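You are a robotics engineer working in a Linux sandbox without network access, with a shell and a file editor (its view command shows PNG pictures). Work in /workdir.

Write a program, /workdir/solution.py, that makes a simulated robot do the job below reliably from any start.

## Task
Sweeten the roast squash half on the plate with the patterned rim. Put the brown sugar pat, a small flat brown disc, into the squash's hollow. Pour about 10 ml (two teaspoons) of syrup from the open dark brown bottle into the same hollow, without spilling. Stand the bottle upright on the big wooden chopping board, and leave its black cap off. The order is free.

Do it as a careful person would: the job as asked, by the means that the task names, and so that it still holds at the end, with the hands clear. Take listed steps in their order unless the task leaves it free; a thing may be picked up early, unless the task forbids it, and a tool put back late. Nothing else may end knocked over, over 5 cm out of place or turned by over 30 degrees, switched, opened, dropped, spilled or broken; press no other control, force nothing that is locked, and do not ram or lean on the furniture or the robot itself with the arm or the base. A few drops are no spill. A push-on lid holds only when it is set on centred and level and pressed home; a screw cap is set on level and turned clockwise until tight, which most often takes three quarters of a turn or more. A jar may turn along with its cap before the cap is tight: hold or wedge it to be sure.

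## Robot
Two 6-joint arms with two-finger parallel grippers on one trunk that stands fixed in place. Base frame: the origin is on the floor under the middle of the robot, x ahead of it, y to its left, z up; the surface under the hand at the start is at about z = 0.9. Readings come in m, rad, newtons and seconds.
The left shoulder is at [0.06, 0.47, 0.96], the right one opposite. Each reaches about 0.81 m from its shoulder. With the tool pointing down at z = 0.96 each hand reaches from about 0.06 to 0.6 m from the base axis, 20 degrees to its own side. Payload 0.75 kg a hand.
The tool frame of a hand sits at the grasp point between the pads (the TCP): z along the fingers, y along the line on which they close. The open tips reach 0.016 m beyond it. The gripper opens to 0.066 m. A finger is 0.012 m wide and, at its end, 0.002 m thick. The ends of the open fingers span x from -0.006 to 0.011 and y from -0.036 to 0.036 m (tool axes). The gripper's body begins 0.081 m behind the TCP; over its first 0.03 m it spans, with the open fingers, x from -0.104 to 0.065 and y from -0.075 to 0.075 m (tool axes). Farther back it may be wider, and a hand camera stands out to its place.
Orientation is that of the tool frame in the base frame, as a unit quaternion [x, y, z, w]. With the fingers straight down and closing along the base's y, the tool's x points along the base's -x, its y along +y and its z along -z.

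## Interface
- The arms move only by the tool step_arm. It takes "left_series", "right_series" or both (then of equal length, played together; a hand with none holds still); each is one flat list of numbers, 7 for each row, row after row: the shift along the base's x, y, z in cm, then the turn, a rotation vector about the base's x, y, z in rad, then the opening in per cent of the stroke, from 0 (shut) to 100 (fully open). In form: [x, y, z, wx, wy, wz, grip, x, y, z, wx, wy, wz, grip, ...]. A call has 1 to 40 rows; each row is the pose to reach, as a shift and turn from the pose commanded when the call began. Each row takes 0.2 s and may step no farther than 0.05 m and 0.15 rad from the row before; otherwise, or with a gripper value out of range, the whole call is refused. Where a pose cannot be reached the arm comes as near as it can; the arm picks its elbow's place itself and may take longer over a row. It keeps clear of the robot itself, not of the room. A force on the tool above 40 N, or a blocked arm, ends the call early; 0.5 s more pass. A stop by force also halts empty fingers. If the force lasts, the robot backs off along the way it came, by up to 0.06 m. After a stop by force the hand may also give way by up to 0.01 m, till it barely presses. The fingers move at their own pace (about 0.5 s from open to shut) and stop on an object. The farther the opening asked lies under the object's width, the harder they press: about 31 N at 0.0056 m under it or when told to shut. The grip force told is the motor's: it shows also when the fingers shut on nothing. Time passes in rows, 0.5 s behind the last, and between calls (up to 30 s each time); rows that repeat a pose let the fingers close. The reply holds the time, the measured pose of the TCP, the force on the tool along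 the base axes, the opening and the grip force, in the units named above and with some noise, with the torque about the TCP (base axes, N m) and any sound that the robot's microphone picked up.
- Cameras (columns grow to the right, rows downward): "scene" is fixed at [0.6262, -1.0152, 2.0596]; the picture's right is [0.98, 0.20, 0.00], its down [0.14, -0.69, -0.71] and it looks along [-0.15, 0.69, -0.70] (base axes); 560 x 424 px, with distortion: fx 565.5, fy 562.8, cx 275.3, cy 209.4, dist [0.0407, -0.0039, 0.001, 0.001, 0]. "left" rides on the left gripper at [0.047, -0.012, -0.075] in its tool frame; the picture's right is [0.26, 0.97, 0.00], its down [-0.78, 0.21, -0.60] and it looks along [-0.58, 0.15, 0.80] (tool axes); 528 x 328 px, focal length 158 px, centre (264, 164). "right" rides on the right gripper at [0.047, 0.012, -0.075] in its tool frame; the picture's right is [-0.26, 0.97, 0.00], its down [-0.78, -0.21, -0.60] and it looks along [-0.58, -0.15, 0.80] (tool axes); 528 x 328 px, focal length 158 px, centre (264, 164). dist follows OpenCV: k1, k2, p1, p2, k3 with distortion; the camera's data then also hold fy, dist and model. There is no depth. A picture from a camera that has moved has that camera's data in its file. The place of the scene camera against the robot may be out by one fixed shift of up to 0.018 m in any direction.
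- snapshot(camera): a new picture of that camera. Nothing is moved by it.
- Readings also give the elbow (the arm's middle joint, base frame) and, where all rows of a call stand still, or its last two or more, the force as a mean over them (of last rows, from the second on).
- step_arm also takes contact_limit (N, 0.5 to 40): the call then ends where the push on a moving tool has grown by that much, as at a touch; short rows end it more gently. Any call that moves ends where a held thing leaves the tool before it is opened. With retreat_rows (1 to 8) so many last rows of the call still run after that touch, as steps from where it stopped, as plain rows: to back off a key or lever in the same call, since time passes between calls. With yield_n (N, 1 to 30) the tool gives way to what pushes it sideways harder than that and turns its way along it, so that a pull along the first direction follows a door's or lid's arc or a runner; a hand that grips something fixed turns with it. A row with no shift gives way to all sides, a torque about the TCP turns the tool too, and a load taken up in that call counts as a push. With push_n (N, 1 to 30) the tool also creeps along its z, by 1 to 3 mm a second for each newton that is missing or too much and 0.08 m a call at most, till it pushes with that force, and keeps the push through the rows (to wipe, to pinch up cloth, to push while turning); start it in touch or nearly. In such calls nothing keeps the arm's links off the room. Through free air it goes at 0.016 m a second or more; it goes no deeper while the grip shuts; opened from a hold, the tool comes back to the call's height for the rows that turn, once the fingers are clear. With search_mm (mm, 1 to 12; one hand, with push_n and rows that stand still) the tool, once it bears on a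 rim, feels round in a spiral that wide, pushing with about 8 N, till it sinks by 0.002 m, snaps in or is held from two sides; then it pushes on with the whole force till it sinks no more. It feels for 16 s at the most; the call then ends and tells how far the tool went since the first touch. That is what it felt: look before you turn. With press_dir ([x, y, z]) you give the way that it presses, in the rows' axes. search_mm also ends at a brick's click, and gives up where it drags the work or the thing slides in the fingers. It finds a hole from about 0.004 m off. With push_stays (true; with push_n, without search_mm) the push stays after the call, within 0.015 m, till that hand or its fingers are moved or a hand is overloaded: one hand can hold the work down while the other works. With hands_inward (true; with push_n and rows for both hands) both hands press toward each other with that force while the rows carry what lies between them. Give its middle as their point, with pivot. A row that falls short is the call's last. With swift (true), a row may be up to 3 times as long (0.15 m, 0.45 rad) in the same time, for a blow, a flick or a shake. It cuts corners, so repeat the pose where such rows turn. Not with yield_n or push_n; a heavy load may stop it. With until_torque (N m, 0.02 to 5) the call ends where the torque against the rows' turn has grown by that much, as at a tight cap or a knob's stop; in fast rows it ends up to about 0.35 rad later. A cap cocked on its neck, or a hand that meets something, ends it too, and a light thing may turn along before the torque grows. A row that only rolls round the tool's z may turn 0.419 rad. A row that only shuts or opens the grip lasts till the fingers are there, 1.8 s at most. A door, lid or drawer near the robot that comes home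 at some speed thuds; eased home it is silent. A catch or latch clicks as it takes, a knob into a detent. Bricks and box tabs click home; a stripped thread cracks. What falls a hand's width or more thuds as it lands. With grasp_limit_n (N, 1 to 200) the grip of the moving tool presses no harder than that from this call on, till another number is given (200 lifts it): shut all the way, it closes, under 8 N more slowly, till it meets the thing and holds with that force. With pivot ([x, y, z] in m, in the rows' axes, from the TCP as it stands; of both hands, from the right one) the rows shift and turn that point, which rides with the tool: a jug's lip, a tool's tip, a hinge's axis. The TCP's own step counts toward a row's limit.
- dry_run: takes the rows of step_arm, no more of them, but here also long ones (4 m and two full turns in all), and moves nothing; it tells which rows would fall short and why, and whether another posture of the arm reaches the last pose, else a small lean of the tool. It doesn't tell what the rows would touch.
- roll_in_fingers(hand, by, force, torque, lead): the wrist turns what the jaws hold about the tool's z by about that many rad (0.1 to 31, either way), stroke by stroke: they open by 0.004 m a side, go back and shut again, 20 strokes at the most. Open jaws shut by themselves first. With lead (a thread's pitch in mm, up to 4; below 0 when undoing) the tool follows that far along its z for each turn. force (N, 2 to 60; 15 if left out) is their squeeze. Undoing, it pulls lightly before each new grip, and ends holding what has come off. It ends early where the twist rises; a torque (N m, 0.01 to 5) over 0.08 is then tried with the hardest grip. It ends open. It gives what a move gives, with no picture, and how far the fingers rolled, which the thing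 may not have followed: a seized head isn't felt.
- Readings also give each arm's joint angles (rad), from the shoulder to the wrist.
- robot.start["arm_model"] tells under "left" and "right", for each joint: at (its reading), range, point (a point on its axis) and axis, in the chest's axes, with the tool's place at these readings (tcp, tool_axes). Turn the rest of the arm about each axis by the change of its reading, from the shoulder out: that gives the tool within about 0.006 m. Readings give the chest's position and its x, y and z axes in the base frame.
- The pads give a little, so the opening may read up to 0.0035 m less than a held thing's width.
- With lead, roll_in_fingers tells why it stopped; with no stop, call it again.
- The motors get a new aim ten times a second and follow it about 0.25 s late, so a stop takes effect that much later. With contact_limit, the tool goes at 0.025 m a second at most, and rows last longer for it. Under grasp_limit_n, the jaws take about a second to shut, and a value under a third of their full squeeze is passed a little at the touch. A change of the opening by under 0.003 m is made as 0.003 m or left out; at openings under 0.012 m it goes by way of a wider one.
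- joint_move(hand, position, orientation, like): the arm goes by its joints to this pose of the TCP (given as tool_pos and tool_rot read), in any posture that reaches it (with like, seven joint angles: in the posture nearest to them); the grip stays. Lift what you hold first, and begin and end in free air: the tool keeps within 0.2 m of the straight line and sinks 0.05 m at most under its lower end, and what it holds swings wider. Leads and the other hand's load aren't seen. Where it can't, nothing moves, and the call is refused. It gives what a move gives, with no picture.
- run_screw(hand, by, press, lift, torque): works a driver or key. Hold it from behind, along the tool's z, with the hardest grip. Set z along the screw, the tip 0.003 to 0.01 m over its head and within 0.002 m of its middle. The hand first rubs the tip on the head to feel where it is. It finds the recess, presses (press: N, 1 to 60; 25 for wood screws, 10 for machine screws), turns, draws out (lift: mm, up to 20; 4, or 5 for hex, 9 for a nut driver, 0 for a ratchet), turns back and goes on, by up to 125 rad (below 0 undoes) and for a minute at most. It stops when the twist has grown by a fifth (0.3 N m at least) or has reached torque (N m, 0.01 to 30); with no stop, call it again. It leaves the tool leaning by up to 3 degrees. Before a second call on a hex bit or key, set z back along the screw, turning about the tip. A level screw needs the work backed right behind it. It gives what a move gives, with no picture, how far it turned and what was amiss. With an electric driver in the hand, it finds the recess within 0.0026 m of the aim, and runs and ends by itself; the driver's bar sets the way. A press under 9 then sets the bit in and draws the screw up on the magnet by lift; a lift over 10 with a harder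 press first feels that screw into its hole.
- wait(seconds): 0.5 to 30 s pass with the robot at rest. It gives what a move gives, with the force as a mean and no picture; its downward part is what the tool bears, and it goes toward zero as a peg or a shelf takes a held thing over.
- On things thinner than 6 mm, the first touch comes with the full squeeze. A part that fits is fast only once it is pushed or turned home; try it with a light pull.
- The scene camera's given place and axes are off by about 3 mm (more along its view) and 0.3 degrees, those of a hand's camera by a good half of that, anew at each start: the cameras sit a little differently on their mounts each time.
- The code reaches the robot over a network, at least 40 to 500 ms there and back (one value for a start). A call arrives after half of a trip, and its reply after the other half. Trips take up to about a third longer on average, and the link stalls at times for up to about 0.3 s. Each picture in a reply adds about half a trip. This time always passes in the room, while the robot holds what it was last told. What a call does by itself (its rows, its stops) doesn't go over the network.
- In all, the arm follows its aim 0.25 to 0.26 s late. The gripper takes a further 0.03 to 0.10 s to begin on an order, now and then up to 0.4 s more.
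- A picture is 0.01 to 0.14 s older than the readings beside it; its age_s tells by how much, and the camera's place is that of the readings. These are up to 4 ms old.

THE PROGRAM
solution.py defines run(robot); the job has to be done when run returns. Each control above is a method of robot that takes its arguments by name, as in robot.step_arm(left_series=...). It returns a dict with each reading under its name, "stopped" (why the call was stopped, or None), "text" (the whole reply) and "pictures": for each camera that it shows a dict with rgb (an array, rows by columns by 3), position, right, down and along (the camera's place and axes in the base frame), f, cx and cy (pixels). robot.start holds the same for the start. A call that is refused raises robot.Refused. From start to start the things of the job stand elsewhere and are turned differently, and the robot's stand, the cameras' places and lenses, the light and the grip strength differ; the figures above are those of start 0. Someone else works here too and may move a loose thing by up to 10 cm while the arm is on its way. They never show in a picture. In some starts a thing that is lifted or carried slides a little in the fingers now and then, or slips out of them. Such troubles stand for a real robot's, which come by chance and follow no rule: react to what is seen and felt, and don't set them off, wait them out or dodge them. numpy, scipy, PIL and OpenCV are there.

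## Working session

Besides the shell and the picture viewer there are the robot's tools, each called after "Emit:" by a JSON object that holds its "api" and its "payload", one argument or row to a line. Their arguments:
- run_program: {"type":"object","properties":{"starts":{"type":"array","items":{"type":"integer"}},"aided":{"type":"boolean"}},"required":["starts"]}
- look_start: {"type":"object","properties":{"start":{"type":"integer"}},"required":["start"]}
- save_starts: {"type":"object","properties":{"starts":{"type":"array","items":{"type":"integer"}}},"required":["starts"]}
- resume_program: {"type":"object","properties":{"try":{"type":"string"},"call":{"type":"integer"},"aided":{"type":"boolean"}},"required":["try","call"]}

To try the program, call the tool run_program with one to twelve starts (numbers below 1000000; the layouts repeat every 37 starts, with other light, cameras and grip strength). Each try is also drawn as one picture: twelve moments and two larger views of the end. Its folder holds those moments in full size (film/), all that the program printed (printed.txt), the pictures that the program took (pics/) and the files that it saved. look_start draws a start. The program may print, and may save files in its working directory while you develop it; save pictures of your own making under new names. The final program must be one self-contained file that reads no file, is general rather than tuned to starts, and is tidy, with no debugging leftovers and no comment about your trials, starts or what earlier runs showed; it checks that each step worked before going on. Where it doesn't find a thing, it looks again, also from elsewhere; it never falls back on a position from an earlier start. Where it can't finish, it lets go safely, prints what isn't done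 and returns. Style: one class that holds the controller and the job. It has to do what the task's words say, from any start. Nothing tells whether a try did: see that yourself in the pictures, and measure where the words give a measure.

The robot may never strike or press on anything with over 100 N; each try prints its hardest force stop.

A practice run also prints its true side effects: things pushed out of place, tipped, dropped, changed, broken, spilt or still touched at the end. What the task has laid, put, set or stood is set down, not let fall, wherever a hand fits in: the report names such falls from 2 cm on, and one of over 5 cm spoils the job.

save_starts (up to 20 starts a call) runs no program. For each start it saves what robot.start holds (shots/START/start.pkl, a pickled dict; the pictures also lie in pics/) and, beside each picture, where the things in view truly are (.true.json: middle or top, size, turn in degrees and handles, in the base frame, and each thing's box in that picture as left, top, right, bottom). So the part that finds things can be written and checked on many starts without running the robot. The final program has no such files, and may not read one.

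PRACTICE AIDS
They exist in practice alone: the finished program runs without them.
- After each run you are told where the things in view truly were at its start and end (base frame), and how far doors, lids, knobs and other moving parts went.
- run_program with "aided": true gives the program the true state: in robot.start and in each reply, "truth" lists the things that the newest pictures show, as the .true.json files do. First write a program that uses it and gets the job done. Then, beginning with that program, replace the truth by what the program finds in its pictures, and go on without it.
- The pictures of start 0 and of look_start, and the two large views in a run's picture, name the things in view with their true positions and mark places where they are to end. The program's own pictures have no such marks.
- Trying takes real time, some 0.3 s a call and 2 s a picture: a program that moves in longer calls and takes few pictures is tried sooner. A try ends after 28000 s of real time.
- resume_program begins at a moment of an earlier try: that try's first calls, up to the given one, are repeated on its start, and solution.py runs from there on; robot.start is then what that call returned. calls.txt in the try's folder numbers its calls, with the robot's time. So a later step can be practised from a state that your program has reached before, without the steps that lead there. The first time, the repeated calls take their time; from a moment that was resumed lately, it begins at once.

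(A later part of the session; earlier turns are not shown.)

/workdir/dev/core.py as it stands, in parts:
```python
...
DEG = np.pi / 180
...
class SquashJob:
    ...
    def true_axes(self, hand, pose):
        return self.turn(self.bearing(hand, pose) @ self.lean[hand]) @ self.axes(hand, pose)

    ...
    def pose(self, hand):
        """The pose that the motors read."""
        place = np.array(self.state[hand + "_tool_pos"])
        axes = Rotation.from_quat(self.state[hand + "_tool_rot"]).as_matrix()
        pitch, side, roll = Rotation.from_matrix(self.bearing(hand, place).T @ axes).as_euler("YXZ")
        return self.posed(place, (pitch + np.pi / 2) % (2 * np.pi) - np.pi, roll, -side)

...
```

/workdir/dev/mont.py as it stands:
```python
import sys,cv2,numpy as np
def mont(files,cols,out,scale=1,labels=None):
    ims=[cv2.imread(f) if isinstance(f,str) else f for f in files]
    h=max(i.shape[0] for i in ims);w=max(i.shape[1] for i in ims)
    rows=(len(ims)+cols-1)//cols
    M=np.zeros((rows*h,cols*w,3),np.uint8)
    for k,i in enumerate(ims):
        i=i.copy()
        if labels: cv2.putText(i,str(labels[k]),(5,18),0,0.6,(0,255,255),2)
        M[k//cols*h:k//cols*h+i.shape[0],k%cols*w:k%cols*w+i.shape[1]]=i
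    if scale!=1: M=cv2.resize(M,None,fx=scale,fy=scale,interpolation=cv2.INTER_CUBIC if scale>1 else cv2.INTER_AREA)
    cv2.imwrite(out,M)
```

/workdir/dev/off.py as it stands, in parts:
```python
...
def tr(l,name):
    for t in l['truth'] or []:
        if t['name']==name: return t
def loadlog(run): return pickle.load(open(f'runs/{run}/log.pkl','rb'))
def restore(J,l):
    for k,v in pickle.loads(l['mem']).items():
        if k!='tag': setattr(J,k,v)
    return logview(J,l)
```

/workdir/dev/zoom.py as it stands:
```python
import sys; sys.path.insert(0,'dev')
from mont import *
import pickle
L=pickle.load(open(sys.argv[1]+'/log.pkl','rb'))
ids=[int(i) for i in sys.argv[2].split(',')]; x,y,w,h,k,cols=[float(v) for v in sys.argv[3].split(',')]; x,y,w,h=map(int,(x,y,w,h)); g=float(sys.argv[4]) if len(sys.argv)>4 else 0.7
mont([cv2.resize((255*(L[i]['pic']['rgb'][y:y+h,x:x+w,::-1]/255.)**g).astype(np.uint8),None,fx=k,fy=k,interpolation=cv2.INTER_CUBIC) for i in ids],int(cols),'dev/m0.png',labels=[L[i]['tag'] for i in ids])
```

Emit:
{"api": "run_program", "payload": {
  "starts": [9,10,11,14,15,16],
  "aided": true
}}

```text
start 9: the program ran to its end; ended at 210 s after 157 calls; force stops 0; side effects: none; picture: runs/036_start9/film.png
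truly, at the start (base frame, m): brown sugar pat middle [0.366, -0.347, 0.905], turned -93.0 degrees; squash top [0.41, -0.1, 0.919], turned -90.0 degrees; maple syrup bottle middle [0.367, 0.224, 0.975], turned 52.0 degrees; roast squash half middle [0.406, -0.107, 0.927], turned -90.0 degrees; butcher block board middle [0.774, 0.433, 0.919], turned -90.0 degrees; patterned plate middle [0.41, -0.1, 0.913], turned -90.0 degrees; syrup bottle cap middle [0.45, 0.25, 0.909], turned -90.0 degrees; steel vanilla cup middle [0.615, 0.182, 0.953], turned -90.0 degrees; cinnamon stick middle [0.603, 0.337, 0.942], turned -148.0 degrees; mug middle [0.66, -0.16, 0.947], turned 110.0 degrees
truly, at the end (base frame, m): squash top [0.409, -0.101, 0.919], turned -90.0 degrees; maple syrup bottle middle [0.678, 0.476, 1.013], turned 90.0 degrees; roast squash half middle [0.405, -0.108, 0.927], turned -90.0 degrees; butcher block board middle [0.774, 0.433, 0.919], turned -90.0 degrees; spice grater middle [0.579, 0.523, 0.947], turned -104.0 degrees; syrup bottle cap middle [0.45, 0.25, 0.909], turned -90.0 degrees; cinnamon stick middle [0.603, 0.337, 0.942], turned -148.0 degrees; patterned plate middle [0.41, -0.1, 0.913], turned -90.0 degrees
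truly, parts that move: top baking cabinet drawer slides from 0 (shut) to 475 (open) mm: 0 at the start, 0 to 0 on the way, 0 at the end; dial turns from 0 (shut) to 355 (open) degrees: 0 at the start, 0 to 0 on the way, 0 at the end; mill crank turns from 0 (shut) to 360 (open) degrees: 0 at the start, 0 to 0 on the way, 0 at the end; pepper mill plunger slides from 0 (shut) to 16 (open) mm: -0 at the start, -0 to -0 on the way, -0 at the end; mill hatch turns from 0 (shut) to 40 (open) degrees: 0 at the start, 0 to 0 on the way, 0 at the end

start 10: the program ran to its end; ended at 281 s after 196 calls; force stops 0; side effects: none; picture: runs/036_start10/film.png
truly, at the start (base frame, m): brown sugar pat middle [0.497, -0.253, 0.905], turned -150.0 degrees; squash top [0.41, -0.05, 0.919], turned -90.0 degrees; maple syrup bottle middle [0.434, 0.199, 0.975], turned 38.0 degrees; roast squash half middle [0.406, -0.057, 0.927], turned -90.0 degrees; butcher block board middle [0.774, 0.483, 0.919], turned -90.0 degrees; patterned plate middle [0.41, -0.05, 0.913], turned -90.0 degrees; syrup bottle cap middle [0.45, 0.3, 0.909], turned -90.0 degrees; steel vanilla cup middle [0.615, 0.232, 0.953], turned -90.0 degrees; cinnamon stick middle [0.603, 0.387, 0.942], turned -148.0 degrees; mug middle [0.66, -0.11, 0.947], turned 110.0 degrees
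truly, at the end (base frame, m): squash top [0.409, -0.05, 0.919], turned -89.0 degrees; maple syrup bottle middle [0.69, 0.535, 1.013], turned 79.0 degrees; roast squash half middle [0.405, -0.057, 0.927], turned -89.0 degrees; butcher block board middle [0.774, 0.483, 0.919], turned -90.0 degrees; syrup bottle cap middle [0.45, 0.3, 0.909], turned -90.0 degrees; spice grater middle [0.576, 0.575, 0.947], turned -93.0 degrees; cinnamon stick middle [0.603, 0.387, 0.942], turned -148.0 degrees; steel vanilla cup middle [0.615, 0.232, 0.953], turned -90.0 degrees; patterned plate middle [0.41, -0.05, 0.913], turned -90.0 degrees
truly, parts that move: top baking cabinet drawer slides from 0 (shut) to 475 (open) mm: 0 at the start, 0 to 0 on the way, 0 at the end; toaster oven door turns from 0 (shut) to 88 (open) degrees: -0 at the start, -0 to -0 on the way, -0 at the end; dial turns from 0 (shut) to 355 (open) degrees: 0 at the start, 0 to 0 on the way, 0 at the end; kitchen scale tare button slides from 0 (shut) to 2 (open) mm: -0 at the start, -0 to -0 on the way, -0 at the end; mill crank turns from 0 (shut) to 360 (open) degrees: 0 at the start, 0 to 0 on the way, 0 at the end; mill hatch turns from 0 (shut) to 40 (open) degrees: 0 at the start, 0 to 0 on the way, 0 at the end; pepper mill plunger slides from 0 (shut) to 16 (open) mm: -0 at the start, -0 to -0 on the way, -0 at the end
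Not done: the hollow got about 17 ml of syrup instead of 10 ml.

start 11: the program ran to its end; ended at 185 s after 175 calls; force stops 0; side effects: none; picture: runs/036_start11/film.png
truly, at the start (base frame, m): brown sugar pat middle [0.331, -0.325, 0.905], turned -87.0 degrees; squash top [0.41, -0.1, 0.919], turned -90.0 degrees; maple syrup bottle middle [0.387, 0.111, 0.975], turned -24.0 degrees; roast squash half middle [0.406, -0.107, 0.927], turned -90.0 degrees; butcher block board middle [0.809, 0.446, 0.919], turned 87.0 degrees; patterned plate middle [0.41, -0.1, 0.913], turned -90.0 degrees; syrup bottle cap middle [0.45, 0.25, 0.909], turned -90.0 degrees; sign card middle [0.626, 0.313, 0.938], turned 86.0 degrees; pepper mill plunger middle [0.613, 0.47, 1.13], slid to -0.0 (shut 0.0, open 0.016); pepper mill barrel middle [0.613, 0.47, 1.064], turned 87.0 degrees; mill crank middle [0.656, 0.437, 1.061], turned to 0.0 degrees (shut 0.0, open 360.0); mug middle [0.66, -0.16, 0.947], turned 110.0 degrees
truly, at the end (base frame, m): squash top [0.41, -0.1, 0.919], turned -90.0 degrees; maple syrup bottle middle [0.739, 0.238, 1.013], turned 1.0 degrees; roast squash half middle [0.406, -0.107, 0.927], turned -90.0 degrees; butcher block board middle [0.809, 0.446, 0.919], turned 87.0 degrees; pepper mill plunger middle [0.613, 0.47, 1.13], slid to -0.0 (shut 0.0, open 0.016); pepper mill barrel middle [0.613, 0.47, 1.064], turned 87.0 degrees; mill crank middle [0.656, 0.437, 1.061], turned to 0.0 degrees (shut 0.0, open 360.0); steel pepper mill middle [0.613, 0.47, 0.982], turned 87.0 degrees; mill hatch middle [0.677, 0.443, 1.016], turned to 0.0 degrees (shut 0.0, open 40.0); syrup bottle cap middle [0.45, 0.25, 0.909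], turned -90.0 degrees; chrome crank mill middle [0.673, 0.467, 0.995], turned 9.0 degrees; patterned plate middle [0.41, -0.1, 0.913], turned -90.0 degrees; sign card middle [0.626, 0.313, 0.938], turned 86.0 degrees
truly, parts that move: pepper mill plunger slides from 0 (shut) to 16 (open) mm: -0 at the start, -0 to -0 on the way, -0 at the end; mill crank turns from 0 (shut) to 360 (open) degrees: 0 at the start, 0 to 0 on the way, 0 at the end; mill hatch turns from 0 (shut) to 40 (open) degrees: 0 at the start, 0 to 0 on the way, 0 at the end; top baking cabinet drawer slides from 0 (shut) to 475 (open) mm: 0 at the start, 0 to 0 on the way, 0 at the end; dial turns from 0 (shut) to 355 (open) degrees: 0 at the start, 0 to 0 on the way, 0 at the end; kitchen scale tare button slides from 0 (shut) to 2 (open) mm: -0 at the start, -0 to -0 on the way, -0 at the end

start 14: the program ran to its end; ended at 188 s after 167 calls; force stops 0; side effects: none; picture: runs/036_start14/film.png
truly, at the start (base frame, m): brown sugar pat middle [0.365, -0.333, 0.905], turned -139.0 degrees; squash top [0.41, 0.0, 0.919], turned -90.0 degrees; maple syrup bottle middle [0.399, 0.235, 0.975], turned 159.0 degrees; roast squash half middle [0.406, -0.007, 0.927], turned -90.0 degrees; butcher block board middle [0.774, 0.533, 0.919], turned -90.0 degrees; patterned plate middle [0.41, 0.0, 0.913], turned -90.0 degrees; syrup bottle cap middle [0.45, 0.35, 0.909], turned -90.0 degrees; steel vanilla cup middle [0.615, 0.282, 0.953], turned -90.0 degrees; mug middle [0.66, -0.06, 0.947], turned 110.0 degrees; cinnamon stick middle [0.603, 0.437, 0.942], turned -148.0 degrees
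truly, at the end (base frame, m): squash top [0.41, 0.0, 0.919], turned -90.0 degrees; maple syrup bottle middle [0.703, 0.539, 1.013], turned -165.0 degrees; roast squash half middle [0.406, -0.007, 0.927], turned -90.0 degrees; butcher block board middle [0.774, 0.533, 0.919], turned -90.0 degrees; syrup bottle cap middle [0.45, 0.35, 0.909], turned -90.0 degrees; cinnamon stick middle [0.603, 0.437, 0.942], turned -148.0 degrees; spice grater middle [0.576, 0.625, 0.947], turned -93.0 degrees; top baking cabinet drawer middle [0.477, -0.37, 0.779], slid to 0.0 (shut 0.0, open 0.475); steel vanilla cup middle [0.615, 0.282, 0.953], turned -90.0 degrees
truly, parts that move: top baking cabinet drawer slides from 0 (shut) to 475 (open) mm: 0 at the start, 0 to 0 on the way, 0 at the end; second baking cabinet drawer slides from 0 (shut) to 475 (open) mm: 0 at the start, 0 to 0 on the way, 0 at the end; third baking cabinet drawer slides from 0 (shut) to 475 (open) mm: 0 at the start, 0 to 0 on the way, 0 at the end; dial turns from 0 (shut) to 355 (open) degrees: 0 at the start, 0 to 0 on the way, 0 at the end; mill crank turns from 0 (shut) to 360 (open) degrees: 0 at the start, 0 to 0 on the way, 0 at the end; pepper mill plunger slides from 0 (shut) to 16 (open) mm: -0 at the start, -0 to -0 on the way, -0 at the end

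start 15: the program ran to its end; ended at 205 s after 180 calls; force stops 0; side effects: none; picture: runs/036_start15/film.png
truly, at the start (base frame, m): brown sugar pat middle [0.318, -0.444, 0.905], turned -70.0 degrees; squash top [0.41, -0.15, 0.919], turned -90.0 degrees; maple syrup bottle middle [0.432, 0.124, 0.975], turned 66.0 degrees; roast squash half middle [0.406, -0.157, 0.927], turned -90.0 degrees; butcher block board middle [0.819, 0.409, 0.919], turned 176.0 degrees; patterned plate middle [0.41, -0.15, 0.913], turned -90.0 degrees; syrup bottle cap middle [0.45, 0.2, 0.909], turned -90.0 degrees; cinnamon stick middle [0.546, 0.235, 0.942], turned 170.0 degrees; cinnamon stick middle [0.55, 0.254, 0.942], turned 175.0 degrees; cinnamon stick middle [0.554, 0.272, 0.942], turned -180.0 degrees; whole nutmeg middle [0.555, 0.334, 0.949], turned 164.0 degrees; nutmeg dish middle [0.556, 0.346, 0.949], turned 176.0 degrees; whole nutmeg middle [0.557, 0.357, 0.949], turned -176.0 degrees
truly, at the end (base frame, m): squash top [0.405, -0.154, 0.919], turned -89.0 degrees; maple syrup bottle middle [0.692, 0.46, 1.013], turned 109.0 degrees; roast squash half middle [0.401, -0.161, 0.927], turned -89.0 degrees; butcher block board middle [0.819, 0.409, 0.919], turned 176.0 degrees; tasting spoon middle [0.567, 0.47, 0.945], turned -91.0 degrees; whole nutmeg middle [0.557, 0.357, 0.949], turned -176.0 degrees; nutmeg dish middle [0.556, 0.346, 0.949], turned 176.0 degrees; whole nutmeg middle [0.555, 0.334, 0.949], turned 164.0 degrees; steel vanilla cup middle [0.579, 0.585, 0.953], turned 176.0 degrees; patterned plate middle [0.41, -0.15, 0.913], turned -90.0 degrees; cinnamon stick middle [0.554, 0.272, 0.942], turned -180.0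 degrees; cinnamon stick middle [0.55, 0.254, 0.942], turned 175.0 degrees; cinnamon stick middle [0.546, 0.235, 0.942], turned 170.0 degrees; syrup bottle cap middle [0.45, 0.2, 0.909], turned -90.0 degrees
truly, parts that move: top baking cabinet drawer slides from 0 (shut) to 475 (open) mm: 0 at the start, 0 to 0 on the way, 0 at the end; dial turns from 0 (shut) to 355 (open) degrees: 0 at the start, 0 to 0 on the way, 0 at the end; kitchen scale tare button slides from 0 (shut) to 2 (open) mm: -0 at the start, -0 to -0 on the way, -0 at the end; mill crank turns from 0 (shut) to 360 (open) degrees: 0 at the start, 0 to 0 on the way, 0 at the end; mill hatch turns from 0 (shut) to 40 (open) degrees: 0 at the start, 0 to 0 on the way, 0 at the end

start 16: the program ran to its end; ended at 269 s after 210 calls; force stops 0; side effects: none; picture: runs/036_start16/film.png
truly, at the start (base frame, m): brown sugar pat middle [0.465, -0.287, 0.905], turned 77.0 degrees; squash top [0.41, -0.05, 0.919], turned -90.0 degrees; maple syrup bottle middle [0.372, 0.25, 0.975], turned -89.0 degrees; roast squash half middle [0.406, -0.057, 0.927], turned -90.0 degrees; butcher block board middle [0.774, 0.483, 0.919], turned -90.0 degrees; patterned plate middle [0.41, -0.05, 0.913], turned -90.0 degrees; syrup bottle cap middle [0.45, 0.3, 0.909], turned -90.0 degrees; steel vanilla cup middle [0.615, 0.232, 0.953], turned -90.0 degrees; top baking cabinet drawer middle [0.477, -0.42, 0.779], slid to 0.0 (shut 0.0, open 0.475)
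truly, at the end (base frame, m): squash top [0.41, -0.05, 0.919], turned -90.0 degrees; maple syrup bottle middle [0.704, 0.485, 1.013], turned -51.0 degrees; roast squash half middle [0.406, -0.057, 0.927], turned -90.0 degrees; butcher block board middle [0.774, 0.483, 0.919], turned -90.0 degrees; syrup bottle cap middle [0.45, 0.3, 0.909], turned -90.0 degrees; spice grater middle [0.576, 0.575, 0.947], turned -93.0 degrees; cinnamon stick middle [0.603, 0.387, 0.942], turned -148.0 degrees; steel vanilla cup middle [0.615, 0.232, 0.953], turned -90.0 degrees; patterned plate middle [0.41, -0.05, 0.913], turned -90.0 degrees
truly, parts that move: top baking cabinet drawer slides from 0 (shut) to 475 (open) mm: 0 at the start, 0 to 0 on the way, 0 at the end; second baking cabinet drawer slides from 0 (shut) to 475 (open) mm: 0 at the start, 0 to 0 on the way, 0 at the end; toaster oven door turns from 0 (shut) to 88 (open) degrees: -0 at the start, -0 to -0 on the way, -0 at the end; third baking cabinet drawer slides from 0 (shut) to 475 (open) mm: 0 at the start, 0 to 0 on the way, 0 at the end; dial turns from 0 (shut) to 355 (open) degrees: 0 at the start, 0 to 0 on the way, 0 at the end; mill crank turns from 0 (shut) to 360 (open) degrees: 0 at the start, 0 to 0 on the way, 0 at the end; pepper mill plunger slides from 0 (shut) to 16 (open) mm: -0 at the start, -0 to -0 on the way, -0 at the end
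Not done: the hollow got about 23 ml of syrup instead of 10 ml.
```

```bash
cd /workdir && python3 dev/rp.py 036 2>&1 | cut -c1-420
```

```text
== runs/036_start9 
  pour 86.2:1.3 86.7:2.9 87.2:4.3 87.7:5.3 88.2:7.0 | noise [-0.4] => ['8.5309']
  shut ['0.0188 2.6'] patspot ['1.7925'] spot ['[0.684 0.462 0.938] 0.0992 0.172 0.6241'] stands ['[0.6833 0.4703 0.9296] [0.684 0.462 0.938]']
  lip-hollow [ -0.  -1. 143.] tilt 77 76.2 lean [-1.3  1.3  0. ] aim ['[-0.0045 -0.0049 0.0006', '[-0.0104 -0.0074 0.0035']
  down 22 [ 0.0018 0.0011 -0.002 -0.0333 -0.0123 -0.0007] 0.012 [0.8, -0.1, 12.7] 8
  pat [([5, -3, 47], 1), ([-1, -2, 10], 1), ([-2, -3, 4], 0), ([-2, -3, 4], 0)] held ['0.0032 -0.0008 0.9412 16'] straddle 1
  maxforce [(22, '70l'), (22, '71l')] stops []
== runs/036_start10 Not done: the hollow got about 17 ml of syrup instead of 10 ml.
  pour 90.2:0.5 90.7:1.2 91.2:1.7 91.7:1.6 92.2:1.7 92.7:1.6 93.2:1.7 93.7:1.6 94.2:1.6 94.7:1.6 95.2:3.5 95.7:13.1 | noise [-0.24] => ['17.2981']
  shut ['0.0165 4.9'] patspot ['1.9105'] spot ['[0.696 0.522 0.938] 0.1023 0.1719 0.6381'] stands ['[0.6971 0.5271 0.932 ] [0.696 0.522 0.938]']
  lip-hollow [ -2.  -6. 130.] tilt 83 83.8 lean [-2.7  0.6  0. ] aim ['[-0.0081 0.0018 -0.004 ', '[-0.0143 -0.0022 -0.0006']
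  down 20 [ 0.001 0.0007 -0.0015 -0.0257 -0.0092 -0.0011] 0.012 [0.7, 0.5, 7.9] 8
  pat [([9, -12, 47], 0), ([2, 0, 47], 0), ([-3, 0, 9], 2), ([-3, 0, 4], 0), ([-3, 0, 4], 0)] held ['0.0017 0.0001 1.0 13'] straddle 3
  maxforce [(23, '32r'), (23, '34r')] stops []
== runs/036_start11 
  pour 87.7:0.7 88.2:1.5 88.7:2.4 89.2:3.6 89.7:4.9 90.2:6.1 90.7:7.9 | noise [-0.09] => ['9.8338']
  shut ['0.0187 3.7'] patspot ['1.7794'] spot ['[0.74  0.234 0.938] 0.0799 0.1498 0.7198'] stands ['[0.7408 0.2302 0.9325] [0.74  0.234 0.938]']
  lip-hollow [ -1.   2. 138.] tilt 79 79.2 lean [-5. -1.  0.] aim ['[-0.0086 0.006 0.0006', '[-0.0096 0.004 0.0026']
  down 21 [ 0.0023 0. -0.001 -0.0253 0.0022 0.0004] 0.012 [17.1, -4.9, 9.5] 8
  pat [([6, -4, 43], 1), ([-2, -2, 10], 1), ([-3, -3, 4], 0), ([-3, -3, 4], 0)] held ['0.0018 -0.0008 0.8889 16'] straddle 1
  maxforce [(35, '149l'), (36, '154l')] stops []
== runs/036_start14 
  pour 87.7:1.3 88.2:2.1 88.7:3.3 89.2:4.8 89.7:6.8 | noise [-0.54] => ['8.9512']
  shut ['0.0168 3.1'] patspot ['1.7627'] spot ['[0.704 0.534 0.938] 0.108 0.1792 0.6472'] stands ['[0.7057 0.5338 0.936 ] [0.704 0.534 0.938]']
  lip-hollow [  1.   2. 141.] tilt 78 78.0 lean [-2.1 -0.2  0. ] aim ['[ 0. -0.0137 -0.0075', '[ 0.0031 -0.0167 -0.0097']
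  down 21 [-0. 0.0003 0.0028 -0.0193 0.0007 0.0013] 0.012 [5.9, 0.8, 7.2] 8
  pat [([-3, 3, 53], 3), ([-1, 1, 11], 1), ([-1, 1, 4], 0), ([-1, 1, 4], 0)] held ['-0.0008 0.0007 0.8333 10'] straddle 2
  maxforce [(28, '35r'), (32, '42r')] stops []
== runs/036_start15 
  pour 90.2:3.6 87.7:6.7 88.2:6.7 88.7:7.1 89.2:7.7 89.7:8.4 90.2:9.1 | noise [-0.48] => ['6.4899', '11.2749']
  shut ['0.0203 4.0'] patspot ['1.7819'] spot ['[0.692 0.454 0.938] 0.1103 0.1951 0.6322'] stands ['[0.6929 0.4528 0.9415] [0.692 0.454 0.938]']
  lip-hollow [ -4.   7. 142.] tilt 78 78.2 lean [-2.6 -0.5  0. ] aim ['[-0.0294 -0.008 0.0004', '[-0.0246 -0.0087 -0.0029']
  down 16 [ 0.0012 -0.0017 0.0101 -0.0206 -0.0018 0.0048] 0.012 [5.9, -1.9, 9.3] 8
  pat [([6, -3, 39], 1), ([0, 1, 7], 2), ([1, 1, 4], 0), ([1, 1, 4], 0)] held ['0.0033 -0.0011 1.0 21'] straddle 1
  maxforce [(28, '133l'), (28, '18r')] stops []
== runs/036_start16 Not done: the hollow got about 23 ml of syrup instead of 10 ml.
  pour 88.7:2.4 89.2:4.5 89.7:5.1 90.2:5.1 90.7:4.8 91.2:5.0 91.7:5.0 92.2:5.0 92.7:5.0 93.2:5.1 93.7:4.9 94.2:6.3 94.7:17.4 | noise [-0.05] => ['23.1873']
  shut ['0.0185 5.2'] patspot ['1.9126'] spot ['[0.704 0.49  0.938] 0.1088 0.1776 0.6443'] stands ['[0.7077 0.4893 0.943 ] [0.704 0.49  0.938]']
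   [82.7 c61 p22] TROUBLE add_syrup ['the bottle was lost from sight']
  lip-hollow [ -1.   1. 136.] tilt 83 82.8 lean [ 2.4 -1.4  0. ] aim ['[-0.0125 0.0054 -0.0094', '[-0.0079 0.0042 -0.0108']
  down 17 [ 0.0013 -0.0003 0.008 -0.0281 -0.0014 0.0005] 0.012 [1.8, 0.1, 9.1] 8
  pat [([3, -3, 48], 1), ([1, 1, 12], 2), ([1, 1, 4], 0), ([1, 1, 4], 0)] held ['0.0011 -0.0002 0.6875 11'] straddle 4
  maxforce [(21, '32r'), (24, '188l')] stops []
```

```bash
cd /workdir && cat dev/pv.py && grep -n "pour " runs/036_start10/notes.txt | tail -14 && grep -n "pour " runs/036_start16/notes.txt | tail -15
```

```text
"""pool overlays: pv.py COLS RUN:ids"""
from off import *
J,s,T=job(0); ims=[];lab=[]
for a in sys.argv[2:]:
    r,ids=a.split(':'); L=loadlog(r)
    for i in map(int,ids.split(',')):
        v=restore(J,L[i])
        try: vol=J.pool_volume(v)
        except Unfinished: vol=-9
        c=J.project(v,J.hollow+0.008*UP).astype(int); k=3
        im=v.rgb[c[1]-42:c[1]+38,c[0]-44:c[0]+44,::-1]; sh=J.flesh_shade(v)[c[1]-42:c[1]+38,c[0]-44:c[0]+44]
        im=np.concatenate([255*(im/255)**.7,np.repeat(np.clip(sh,0,255)[...,None],3,2)],0)
        ims.append(cv2.resize(im.astype(np.uint8),None,fx=k,fy=k,interpolation=cv2.INTER_CUBIC)); lab.append(f"{r.split('start')[1]}:{i} {vol:.1f}")
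mont(ims,int(sys.argv[1]),'dev/m0.png',labels=lab)
67:[179.6 c131 p52] pour 89.1733 -0.1861
68:[181.5 c133 p53] pour 89.6733 0.015
69:[183.4 c135 p54] pour 90.1733 0.5297
70:[185.4 c137 p55] pour 90.6733 1.2385
71:[187.3 c139 p56] pour 91.1733 1.7437
72:[189.1 c141 p57] pour 91.6733 1.6218
73:[191.0 c143 p58] pour 92.1733 1.6908
74:[192.9 c145 p59] pour 92.6733 1.6114
75:[194.9 c147 p60] pour 93.1733 1.7193
76:[196.8 c149 p61] pour 93.6733 1.6247
77:[198.6 c151 p62] pour 94.1733 1.6407
78:[200.5 c153 p63] pour 94.6733 1.63
79:[202.4 c155 p64] pour 95.1733 3.521
80:[204.3 c157 p65] pour 95.6733 13.1154
66:[186.4 c147 p55] pour 87.6733 -0.0083
67:[187.9 c149 p56] pour 88.1733 0.1228
68:[189.4 c151 p57] pour 88.6733 2.4254
69:[190.8 c153 p58] pour 89.1733 4.4571
70:[192.3 c155 p59] pour 89.6733 5.0753
71:[193.8 c157 p60] pour 90.1733 5.0987
72:[195.2 c159 p61] pour 90.6733 4.8272
73:[196.6 c161 p62] pour 91.1733 4.9576
74:[198.0 c163 p63] pour 91.6733 4.9939
75:[199.4 c165 p64] pour 92.1733 5.0146
76:[200.9 c167 p65] pour 92.6733 5.01
77:[202.3 c169 p66] pour 93.1733 5.0519
78:[203.8 c171 p67] pour 93.6733 4.9293
79:[205.2 c173 p68] pour 94.1733 6.2877
80:[206.6 c175 p69] pour 94.6733 17.4233
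```

```bash
cd /workdir && python3 dev/pv.py 6 036_start10:53,56,62,63,64,65 036_start16:56,58,60,66,68,69; grep -E "^1(3[0-9]|4[0-9]|5[0-9]) " runs/036_start10/moves.txt | cut -c1-130;  grep -E "^1(4[6-9]|5[0-9]|6[0-9]|7[0-7]) " runs/036_start16/moves.txt | cut -c1-130
```

```text
130 179.6 step_arm l nudge 1 [ 0.494 -0.025  1.042] [-2.0, 2.4, -2.9] [ 0.96  0.52  1.52 -2.35  0.53  0.83] 0.0513 
132 181.5 step_arm l nudge 1 [ 0.494 -0.025  1.042] [-1.5, 1.4, -1.5] [ 0.96  0.52  1.52 -2.35  0.53  0.82] 0.0513 
134 183.4 step_arm l nudge 1 [ 0.494 -0.025  1.041] [-3.1, 2.3, -2.6] [ 0.96  0.52  1.52 -2.34  0.53  0.8 ] 0.0513 
136 185.4 step_arm l nudge 1 [ 0.494 -0.025  1.041] [-1.4, 1.4, -2.2] [ 0.96  0.52  1.52 -2.34  0.53  0.8 ] 0.0513 
138 187.3 step_arm l nudge 1 [ 0.494 -0.025  1.041] [-2.2, 3.2, -2.5] [ 0.96  0.52  1.52 -2.34  0.53  0.78] 0.0513 
140 189.1 step_arm l nudge 1 [ 0.494 -0.025  1.041] [-6.2, 7.4, -1.7] [ 0.96  0.52  1.52 -2.34  0.53  0.77] 0.0513 
142 191.0 step_arm l nudge 1 [ 0.494 -0.025  1.042] [-4.7, 6.6, -1.8] [ 0.96  0.52  1.52 -2.34  0.53  0.77] 0.0513 
144 192.9 step_arm l nudge 1 [ 0.494 -0.025  1.042] [-6.0, 8.4, -1.9] [ 0.96  0.52  1.52 -2.34  0.53  0.74] 0.0513 
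146 194.9 step_arm l nudge 1 [ 0.494 -0.025  1.042] [-2.9, 6.1, -1.3] [ 0.96  0.52  1.51 -2.34  0.53  0.74] 0.0513 
148 196.8 step_arm l nudge 1 [ 0.494 -0.026  1.042] [-3.8, 6.5, -1.8] [ 0.96  0.52  1.51 -2.34  0.53  0.73] 0.0513 
150 198.6 step_arm l nudge 1 [ 0.494 -0.026  1.042] [-3.2, 5.9, -2.8] [ 0.96  0.52  1.51 -2.34  0.53  0.72] 0.0513 
152 200.5 step_arm l nudge 1 [ 0.494 -0.026  1.042] [-3.4, 6.7, -0.7] [ 0.96  0.52  1.51 -2.34  0.53  0.71] 0.0513 
154 202.4 step_arm l nudge 1 [ 0.494 -0.026  1.042] [-2.8, 6.9, -1.4] [ 0.96  0.52  1.51 -2.34  0.53  0.69] 0.0513 
156 204.3 step_arm l nudge 1 [ 0.494 -0.026  1.042] [-2.9, 4.9, 1.5] [ 0.96  0.52  1.51 -2.34  0.53  0.69] 0.0513 
158 206.5 step_arm l nudge 3 [ 0.494 -0.027  1.043] [4.9, -7.8, 0.1] [ 0.96  0.52  1.51 -2.34  0.53  0.92] 0.0513 
159 209.0 wait r add_syrup 0 [ 0.368 -0.116  0.992] [-0.4, -0.6, 0.3] [ 0.85 -0.04  2.15  0.1   0.07  2.86] 0.0658 
146 186.4 step_arm l nudge 1 [ 0.491 -0.006  1.034] [1.3, -4.3, -5.0] [ 0.95  0.49  1.61 -2.42  0.58  1.  ] 0.052 
148 187.9 step_arm l nudge 1 [ 0.492 -0.006  1.034] [3.9, -3.2, -5.1] [ 0.95  0.49  1.61 -2.41  0.58  0.99] 0.052 
150 189.4 step_arm l nudge 1 [ 0.492 -0.006  1.034] [4.0, -5.6, -4.9] [ 0.95  0.49  1.61 -2.42  0.59  0.98] 0.052 
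152 190.8 step_arm l nudge 1 [ 0.492 -0.006  1.035] [0.7, -2.8, -5.2] [ 0.95  0.49  1.61 -2.42  0.59  0.98] 0.052 
154 192.3 step_arm l nudge 1 [ 0.491 -0.006  1.034] [3.7, -3.7, -4.1] [ 0.95  0.49  1.61 -2.41  0.59  0.96] 0.052 
156 193.8 step_arm l nudge 1 [ 0.491 -0.006  1.035] [1.7, -3.8, -4.9] [ 0.95  0.49  1.61 -2.42  0.59  0.96] 0.052 
158 195.2 step_arm l nudge 1 [ 0.491 -0.006  1.035] [3.2, -4.3, -5.3] [ 0.95  0.49  1.61 -2.42  0.59  0.95] 0.052 
160 196.6 step_arm l nudge 1 [ 0.491 -0.005  1.035] [4.6, -5.6, -4.2] [ 0.95  0.48  1.61 -2.42  0.59  0.93] 0.052 
162 198.0 step_arm l nudge 1 [ 0.491 -0.006  1.035] [5.0, -4.7, -3.2] [ 0.95  0.48  1.61 -2.42  0.59  0.93] 0.052 
164 199.4 step_arm l nudge 1 [ 0.491 -0.006  1.035] [4.2, -5.5, -4.0] [ 0.95  0.48  1.61 -2.42  0.59  0.92] 0.052 
166 200.9 step_arm l nudge 1 [ 0.49  -0.006  1.035] [3.0, -1.8, -5.5] [ 0.95  0.48  1.61 -2.42  0.59  0.9 ] 0.052 
168 202.3 step_arm l nudge 1 [ 0.49  -0.006  1.036] [4.7, -6.2, -2.6] [ 0.95  0.48  1.61 -2.42  0.59  0.9 ] 0.052 
170 203.8 step_arm l nudge 1 [ 0.49  -0.006  1.036] [4.6, -5.1, -3.7] [ 0.95  0.48  1.61 -2.42  0.59  0.89] 0.052 
172 205.2 step_arm l nudge 1 [ 0.49  -0.006  1.035] [2.9, -3.1, -5.4] [ 0.95  0.48  1.61 -2.41  0.58  0.87] 0.052 
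174 206.6 step_arm l nudge 1 [ 0.49  -0.006  1.035] [-0.6, -0.2, -5.3] [ 0.95  0.48  1.61 -2.41  0.58  0.87] 0.0517 
176 208.5 step_arm l nudge 3 [ 0.49  -0.006  1.036] [-3.8, 6.1, -5.3] [ 0.95  0.48  1.61 -2.41  0.59  1.09] 0.0517 
177 210.8 wait r add_syrup 0 [ 0.365 -0.103  0.987] [-0.5, 0.4, 0.2] [ 0.88 -0.    2.13  0.07  0.06  2.9 ] 0.066 
```

View /workdir/dev/m0.png

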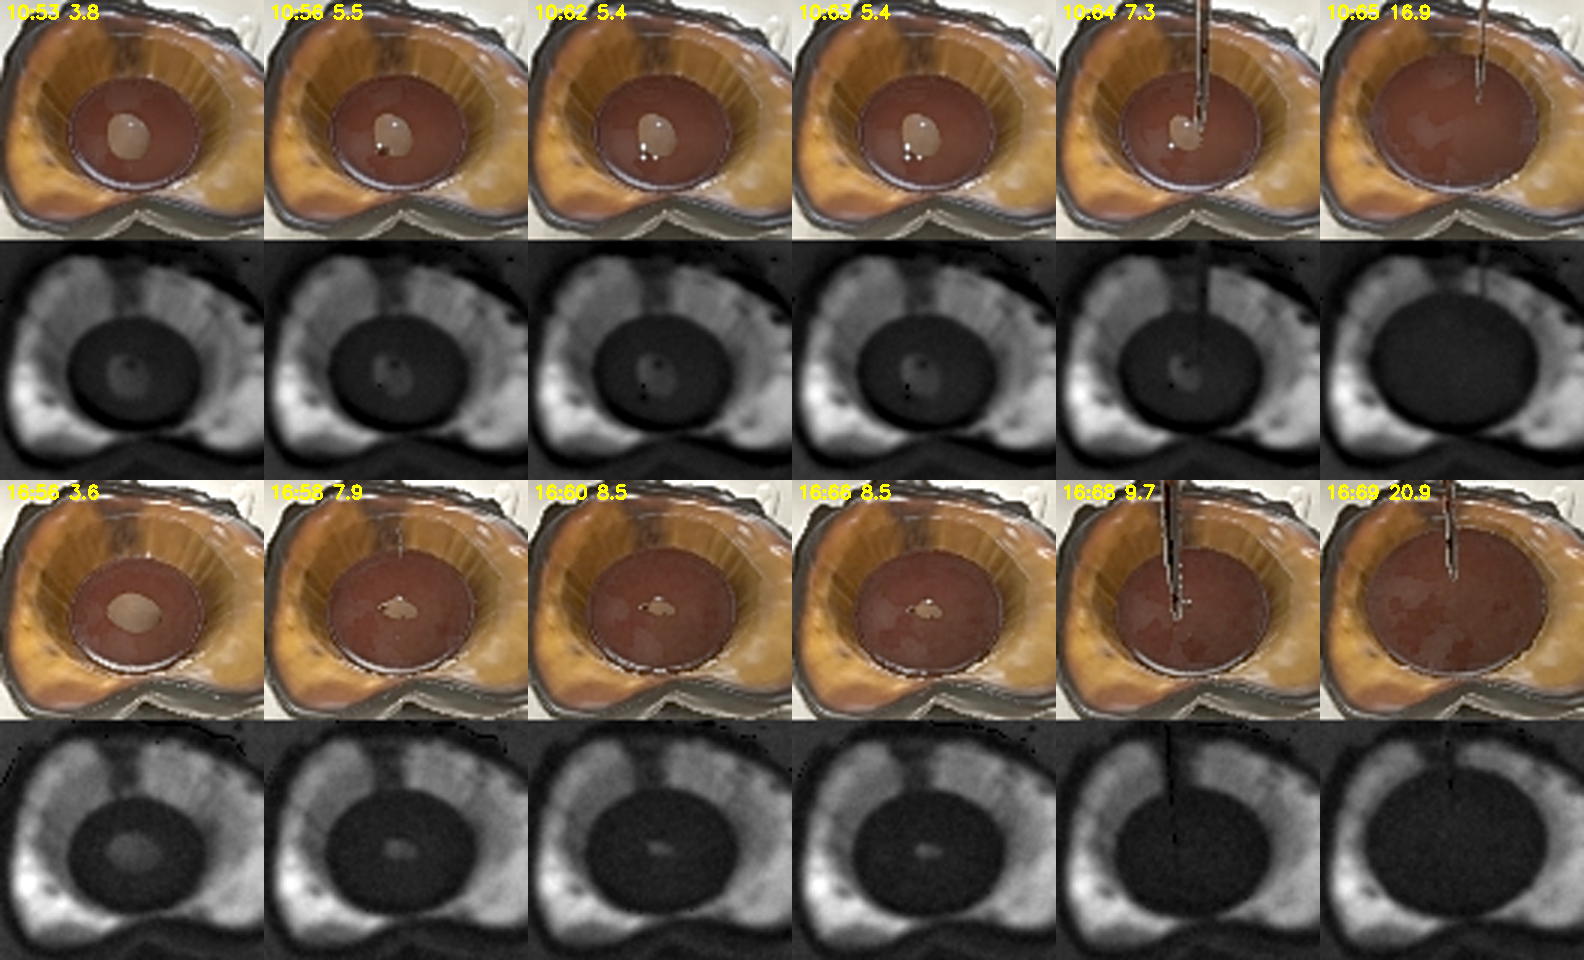

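```bash
cd /workdir && cat dev/off.py | head -50; cat > dev/pt.py <<'EOF'
"""true tilt per pour picture: pt.py RUN..."""
from off import *
J=SquashJob.__new__(SquashJob)
for r in sys.argv[1:]:
    L=loadlog(r); print('==',r)
    for l in L:
        if l['tag'].endswith('pour'):
            v=restore(J,l); t=tr(l,'maple syrup bottle'); p=J.pose('left'); a=J.true_axes('left',p)@J.held.axis
            if J.dose>0.2 or l is L[-1] or np.degrees(np.arccos(a[2]))>85: print(l['tag'],round(l['t'],1),'cmd roll',round(J.command['left'][4]/DEG,2),'read',round(p[4]/DEG,2),'est',round(np.degrees(np.arccos(a[2])),2),'true',t and (t['tilt'],t['centre']),'prev dose',round(J.dose,2),l['last']['left_moment'])
EOF
python3 dev/pt.py 036_start10 036_start16 | cut -c1-170
```

```text
import sys,pickle,json,os,time; sys.path.insert(0,'dev')
from types import SimpleNamespace
import numpy as np, cv2
from mont import mont
from vis import draw
import core
from core import *
np.set_printoptions(suppress=True,linewidth=200)
def start(i):
    s=pickle.load(open(f'shots/{i}/start.pkl','rb')); T={}
    for c in ['scene','left','right']:
        for t in json.load(open(f'shots/{i}/pics/000_{c}.true.json'))['things']: T[t['name']]=t
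    return s,T
def job(i):
    s,T=start(i); J=SquashJob(SimpleNamespace(start=s))
    for h in('left','right'): J.calibrate_lens(J.view(h,s['pictures'][h]))
    return J,s,T
def foot(t): return np.r_[t['centre'][:2],t['foot_top_z'][0]]
def logview(J,l):
    J.state=l['last']; return J.view(l['cam'],l['pic'])
def crop(im,uv,k,w=200):
    c=((uv.max(0)+uv.min(0))/2*k).astype(int); p=cv2.copyMakeBorder(im,w,w,w,w,0); c=np.clip(c,0,[im.shape[1],im.shape[0]]); return p[c[1]:c[1]+2*w,c[0]:c[0]+2*w]
def pr(*a): print('    ',*[x if isinstance(x,str) else np.round(x,4) for x in a])
def tr(l,name):
    for t in l['truth'] or []:
        if t['name']==name: return t
def loadlog(run): return pickle.load(open(f'runs/{run}/log.pkl','rb'))
def restore(J,l):
    for k,v in pickle.loads(l['mem']).items():
        if k!='tag': setattr(J,k,v)
    return logview(J,l)
== 036_start10
45pour 166.2 cmd roll 88.03 read 87.75 est 85.54 true (85, [0.472, -0.018, 1.042]) prev dose -0.2 [-0.04, 0.2, -0.12]
46pour 168.2 cmd roll 88.59 read 88.43 est 86.12 true (85, [0.472, -0.019, 1.041]) prev dose -0.24 [-0.19, -0.35, 0.22]
47pour 170.1 cmd roll 89.16 read 88.78 est 86.44 true (85, [0.472, -0.019, 1.041]) prev dose -0.18 [0.04, 0.2, -0.11]
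48pour 172.0 cmd roll 89.72 read 89.56 est 87.1 true (86, [0.472, -0.018, 1.04]) prev dose -0.16 [0.12, 0.28, -0.18]
49pour 174.1 cmd roll 90.29 read 90.04 est 87.58 true (86, [0.472, -0.019, 1.04]) prev dose -0.21 [0.08, 0.32, -0.18]
50pour 175.8 cmd roll 90.85 read 90.64 est 88.07 true (87, [0.472, -0.019, 1.04]) prev dose -0.24 [-0.2, -0.36, 0.24]
51pour 177.7 cmd roll 91.42 read 90.73 est 88.15 true (87, [0.472, -0.019, 1.04]) prev dose -0.14 [-0.06, 0.24, -0.06]
52pour 179.6 cmd roll 91.98 read 91.82 est 89.12 true (88, [0.472, -0.019, 1.039]) prev dose -0.23 [-0.06, -0.18, 0.05]
53pour 181.5 cmd roll 92.55 read 92.02 est 89.28 true (88, [0.472, -0.019, 1.039]) prev dose -0.19 [-0.05, 0.04, 0.02]
54pour 183.4 cmd roll 93.12 read 92.79 est 89.93 true (89, [0.472, -0.019, 1.039]) prev dose 0.02 [-0.21, -0.08, 0.23]
55pour 185.4 cmd roll 93.68 read 93.04 est 90.17 true (89, [0.472, -0.019, 1.039]) prev dose 0.53 [-0.06, 0.09, 0.05]
56pour 187.3 cmd roll 94.25 read 94.33 est 91.31 true (90, [0.472, -0.019, 1.038]) prev dose 1.24 [-0.11, -0.28, 0.19]
57pour 189.1 cmd roll 94.82 read 94.6 est 91.55 true (91, [0.472, -0.019, 1.038]) prev dose 1.74 [-0.08, -0.05, 0.06]
58pour 191.0 cmd roll 95.39 read 94.8 est 91.72 true (91, [0.472, -0.019, 1.039]) prev dose 1.62 [-0.05, 0.13, -0.01]
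59pour 192.9 cmd roll 95.95 read 95.83 est 92.62 true (92, [0.472, -0.019, 1.038]) prev dose 1.69 [-0.08, -0.15, 0.09]
60pour 194.9 cmd roll 96.52 read 96.08 est 92.85 true (92, [0.472, -0.019, 1.038]) prev dose 1.61 [0.04, 0.14, -0.16]
61pour 196.8 cmd roll 97.09 read 96.44 est 93.18 true (92, [0.472, -0.019, 1.038]) prev dose 1.72 [0.03, 0.16, -0.13]
62pour 198.6 cmd roll 97.66 read 97.09 est 93.74 true (93, [0.472, -0.019, 1.038]) prev dose 1.62 [0.04, 0.17, -0.14]
63pour 200.5 cmd roll 98.23 read 97.8 est 94.39 true (93, [0.472, -0.02, 1.038]) prev dose 1.64 [0.03, 0.18, -0.17]
64pour 202.4 cmd roll 98.8 read 98.9 est 95.35 true (94, [0.472, -0.02, 1.038]) prev dose 1.63 [0.04, 0.0, -0.13]
65pour 204.3 cmd roll 99.37 read 99.16 est 95.61 true (95, [0.472, -0.02, 1.038]) prev dose 3.52 [0.03, 0.39, -0.21]
66pour 209.0 cmd roll 85.77 read 85.83 est 83.84 true (83, [0.472, -0.02, 1.041]) prev dose 22.71 [0.08, 0.26, -0.16]
== 036_start16
36pour 159.0 cmd roll 68.97 read 68.82 est 71.79 true (72, [0.475, -0.013, 1.045]) prev dose 0.28 [0.17, 0.22, -0.28]
45pour 172.0 cmd roll 80.93 read 80.77 est 82.5 true (83, [0.474, -0.011, 1.042]) prev dose 0.3 [-0.01, 0.2, -0.04]
46pour 173.4 cmd roll 81.49 read 80.97 est 82.67 true (83, [0.474, -0.011, 1.042]) prev dose 0.27 [-0.19, -0.15, 0.21]
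48pour 176.2 cmd roll 82.6 read 82.37 est 83.85 true (84, [0.475, -0.011, 1.041]) prev dose 0.25 [-0.24, -0.22, 0.28]
49pour 177.7 cmd roll 83.16 read 82.83 est 84.26 true (85, [0.474, -0.011, 1.041]) prev dose 0.36 [-0.05, 0.21, -0.03]
50pour 179.1 cmd roll 83.72 read 83.55 est 84.92 true (86, [0.475, -0.01, 1.041]) prev dose 0.24 [0.16, 0.22, -0.28]
51pour 180.6 cmd roll 84.28 read 84.06 est 85.41 true (86, [0.475, -0.01, 1.041]) prev dose 0.43 [0.04, 0.39, -0.17]
52pour 182.1 cmd roll 84.84 read 84.8 est 86.07 true (87, [0.475, -0.01, 1.041]) prev dose 0.26 [0.02, 0.03, -0.09]
53pour 183.6 cmd roll 85.39 read 85.36 est 86.57 true (87, [0.475, -0.01, 1.041]) prev dose 0.17 [-0.12, -0.34, 0.11]
54pour 185.0 cmd roll 85.95 read 85.76 est 86.91 true (88, [0.475, -0.01, 1.041]) prev dose 0.13 [-0.05, -0.21, 0.06]
55pour 186.4 cmd roll 86.51 read 86.65 est 87.73 true (88, [0.474, -0.011, 1.042]) prev dose -0.05 [-0.07, 0.05, 0.06]
56pour 187.9 cmd roll 87.07 read 86.92 est 87.98 true (89, [0.474, -0.01, 1.041]) prev dose -0.01 [0.18, 0.24, -0.27]
57pour 189.4 cmd roll 87.63 read 87.53 est 88.55 true (89, [0.474, -0.011, 1.042]) prev dose 0.12 [0.05, 0.18, -0.09]
58pour 190.8 cmd roll 88.19 read 87.72 est 88.71 true (89, [0.474, -0.011, 1.042]) prev dose 2.43 [-0.14, 0.04, 0.09]
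59pour 192.3 cmd roll 88.75 read 88.65 est 89.54 true (90, [0.474, -0.011, 1.041]) prev dose 4.46 [0.01, 0.14, -0.11]
60pour 193.8 cmd roll 89.3 read 88.65 est 89.54 true (90, [0.474, -0.011, 1.042]) prev dose 5.08 [-0.17, 0.02, 0.1]
61pour 195.2 cmd roll 89.86 read 89.59 est 90.37 true (91, [0.474, -0.01, 1.042]) prev dose 5.1 [-0.01, -0.03, -0.02]
62pour 196.6 cmd roll 90.42 read 90.4 est 91.11 true (92, [0.474, -0.01, 1.041]) prev dose 4.83 [0.05, 0.22, -0.12]
63pour 198.0 cmd roll 90.98 read 90.56 est 91.27 true (92, [0.474, -0.011, 1.042]) prev dose 4.96 [0.04, 0.26, -0.13]
64pour 199.4 cmd roll 91.54 read 91.21 est 91.85 true (92, [0.474, -0.01, 1.041]) prev dose 4.99 [-0.02, 0.25, -0.06]
65pour 200.9 cmd roll 92.1 read 92.04 est 92.59 true (93, [0.473, -0.011, 1.041]) prev dose 5.01 [0.14, 0.14, -0.21]
66pour 202.3 cmd roll 92.66 read 92.23 est 92.76 true (93, [0.473, -0.011, 1.041]) prev dose 5.01 [0.01, 0.29, -0.09]
67pour 203.8 cmd roll 93.22 read 92.98 est 93.42 true (94, [0.473, -0.011, 1.041]) prev dose 5.05 [0.02, 0.23, -0.08]
68pour 205.2 cmd roll 93.78 read 93.6 est 93.93 true (95, [0.473, -0.011, 1.04]) prev dose 4.93 [-0.11, -0.23, 0.12]
69pour 206.6 cmd roll 94.34 read 94.05 est 94.33 true (95, [0.473, -0.011, 1.04]) prev dose 6.29 [0.06, -0.03, 0.01]
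70pour 210.8 cmd roll 80.93 read 81.13 est 82.83 true (83, [0.473, -0.011, 1.046]) prev dose 28.56 [0.16, 0.03, -0.17]
```

```bash
cd /workdir && python3 dev/zoom.py runs/036_start10 54,55,57,60,63,64,65,66 130,0,260,260,1.6,4 0.7 && cp dev/m0.png dev/m1.png && python3 dev/zoom.py runs/036_start16 56,57,58,62,67,68,69,70 130,0,260,260,1.6,4 0.7; ls runs/036_start10/film
```

```text
00_0s.png
01_12s.png
02_36s.png
03_53s.png
04_70s.png
05_87s.png
06_108s.png
07_141s.png
08_166s.png
09_195s.png
10_240s.png
11_281s.png
```

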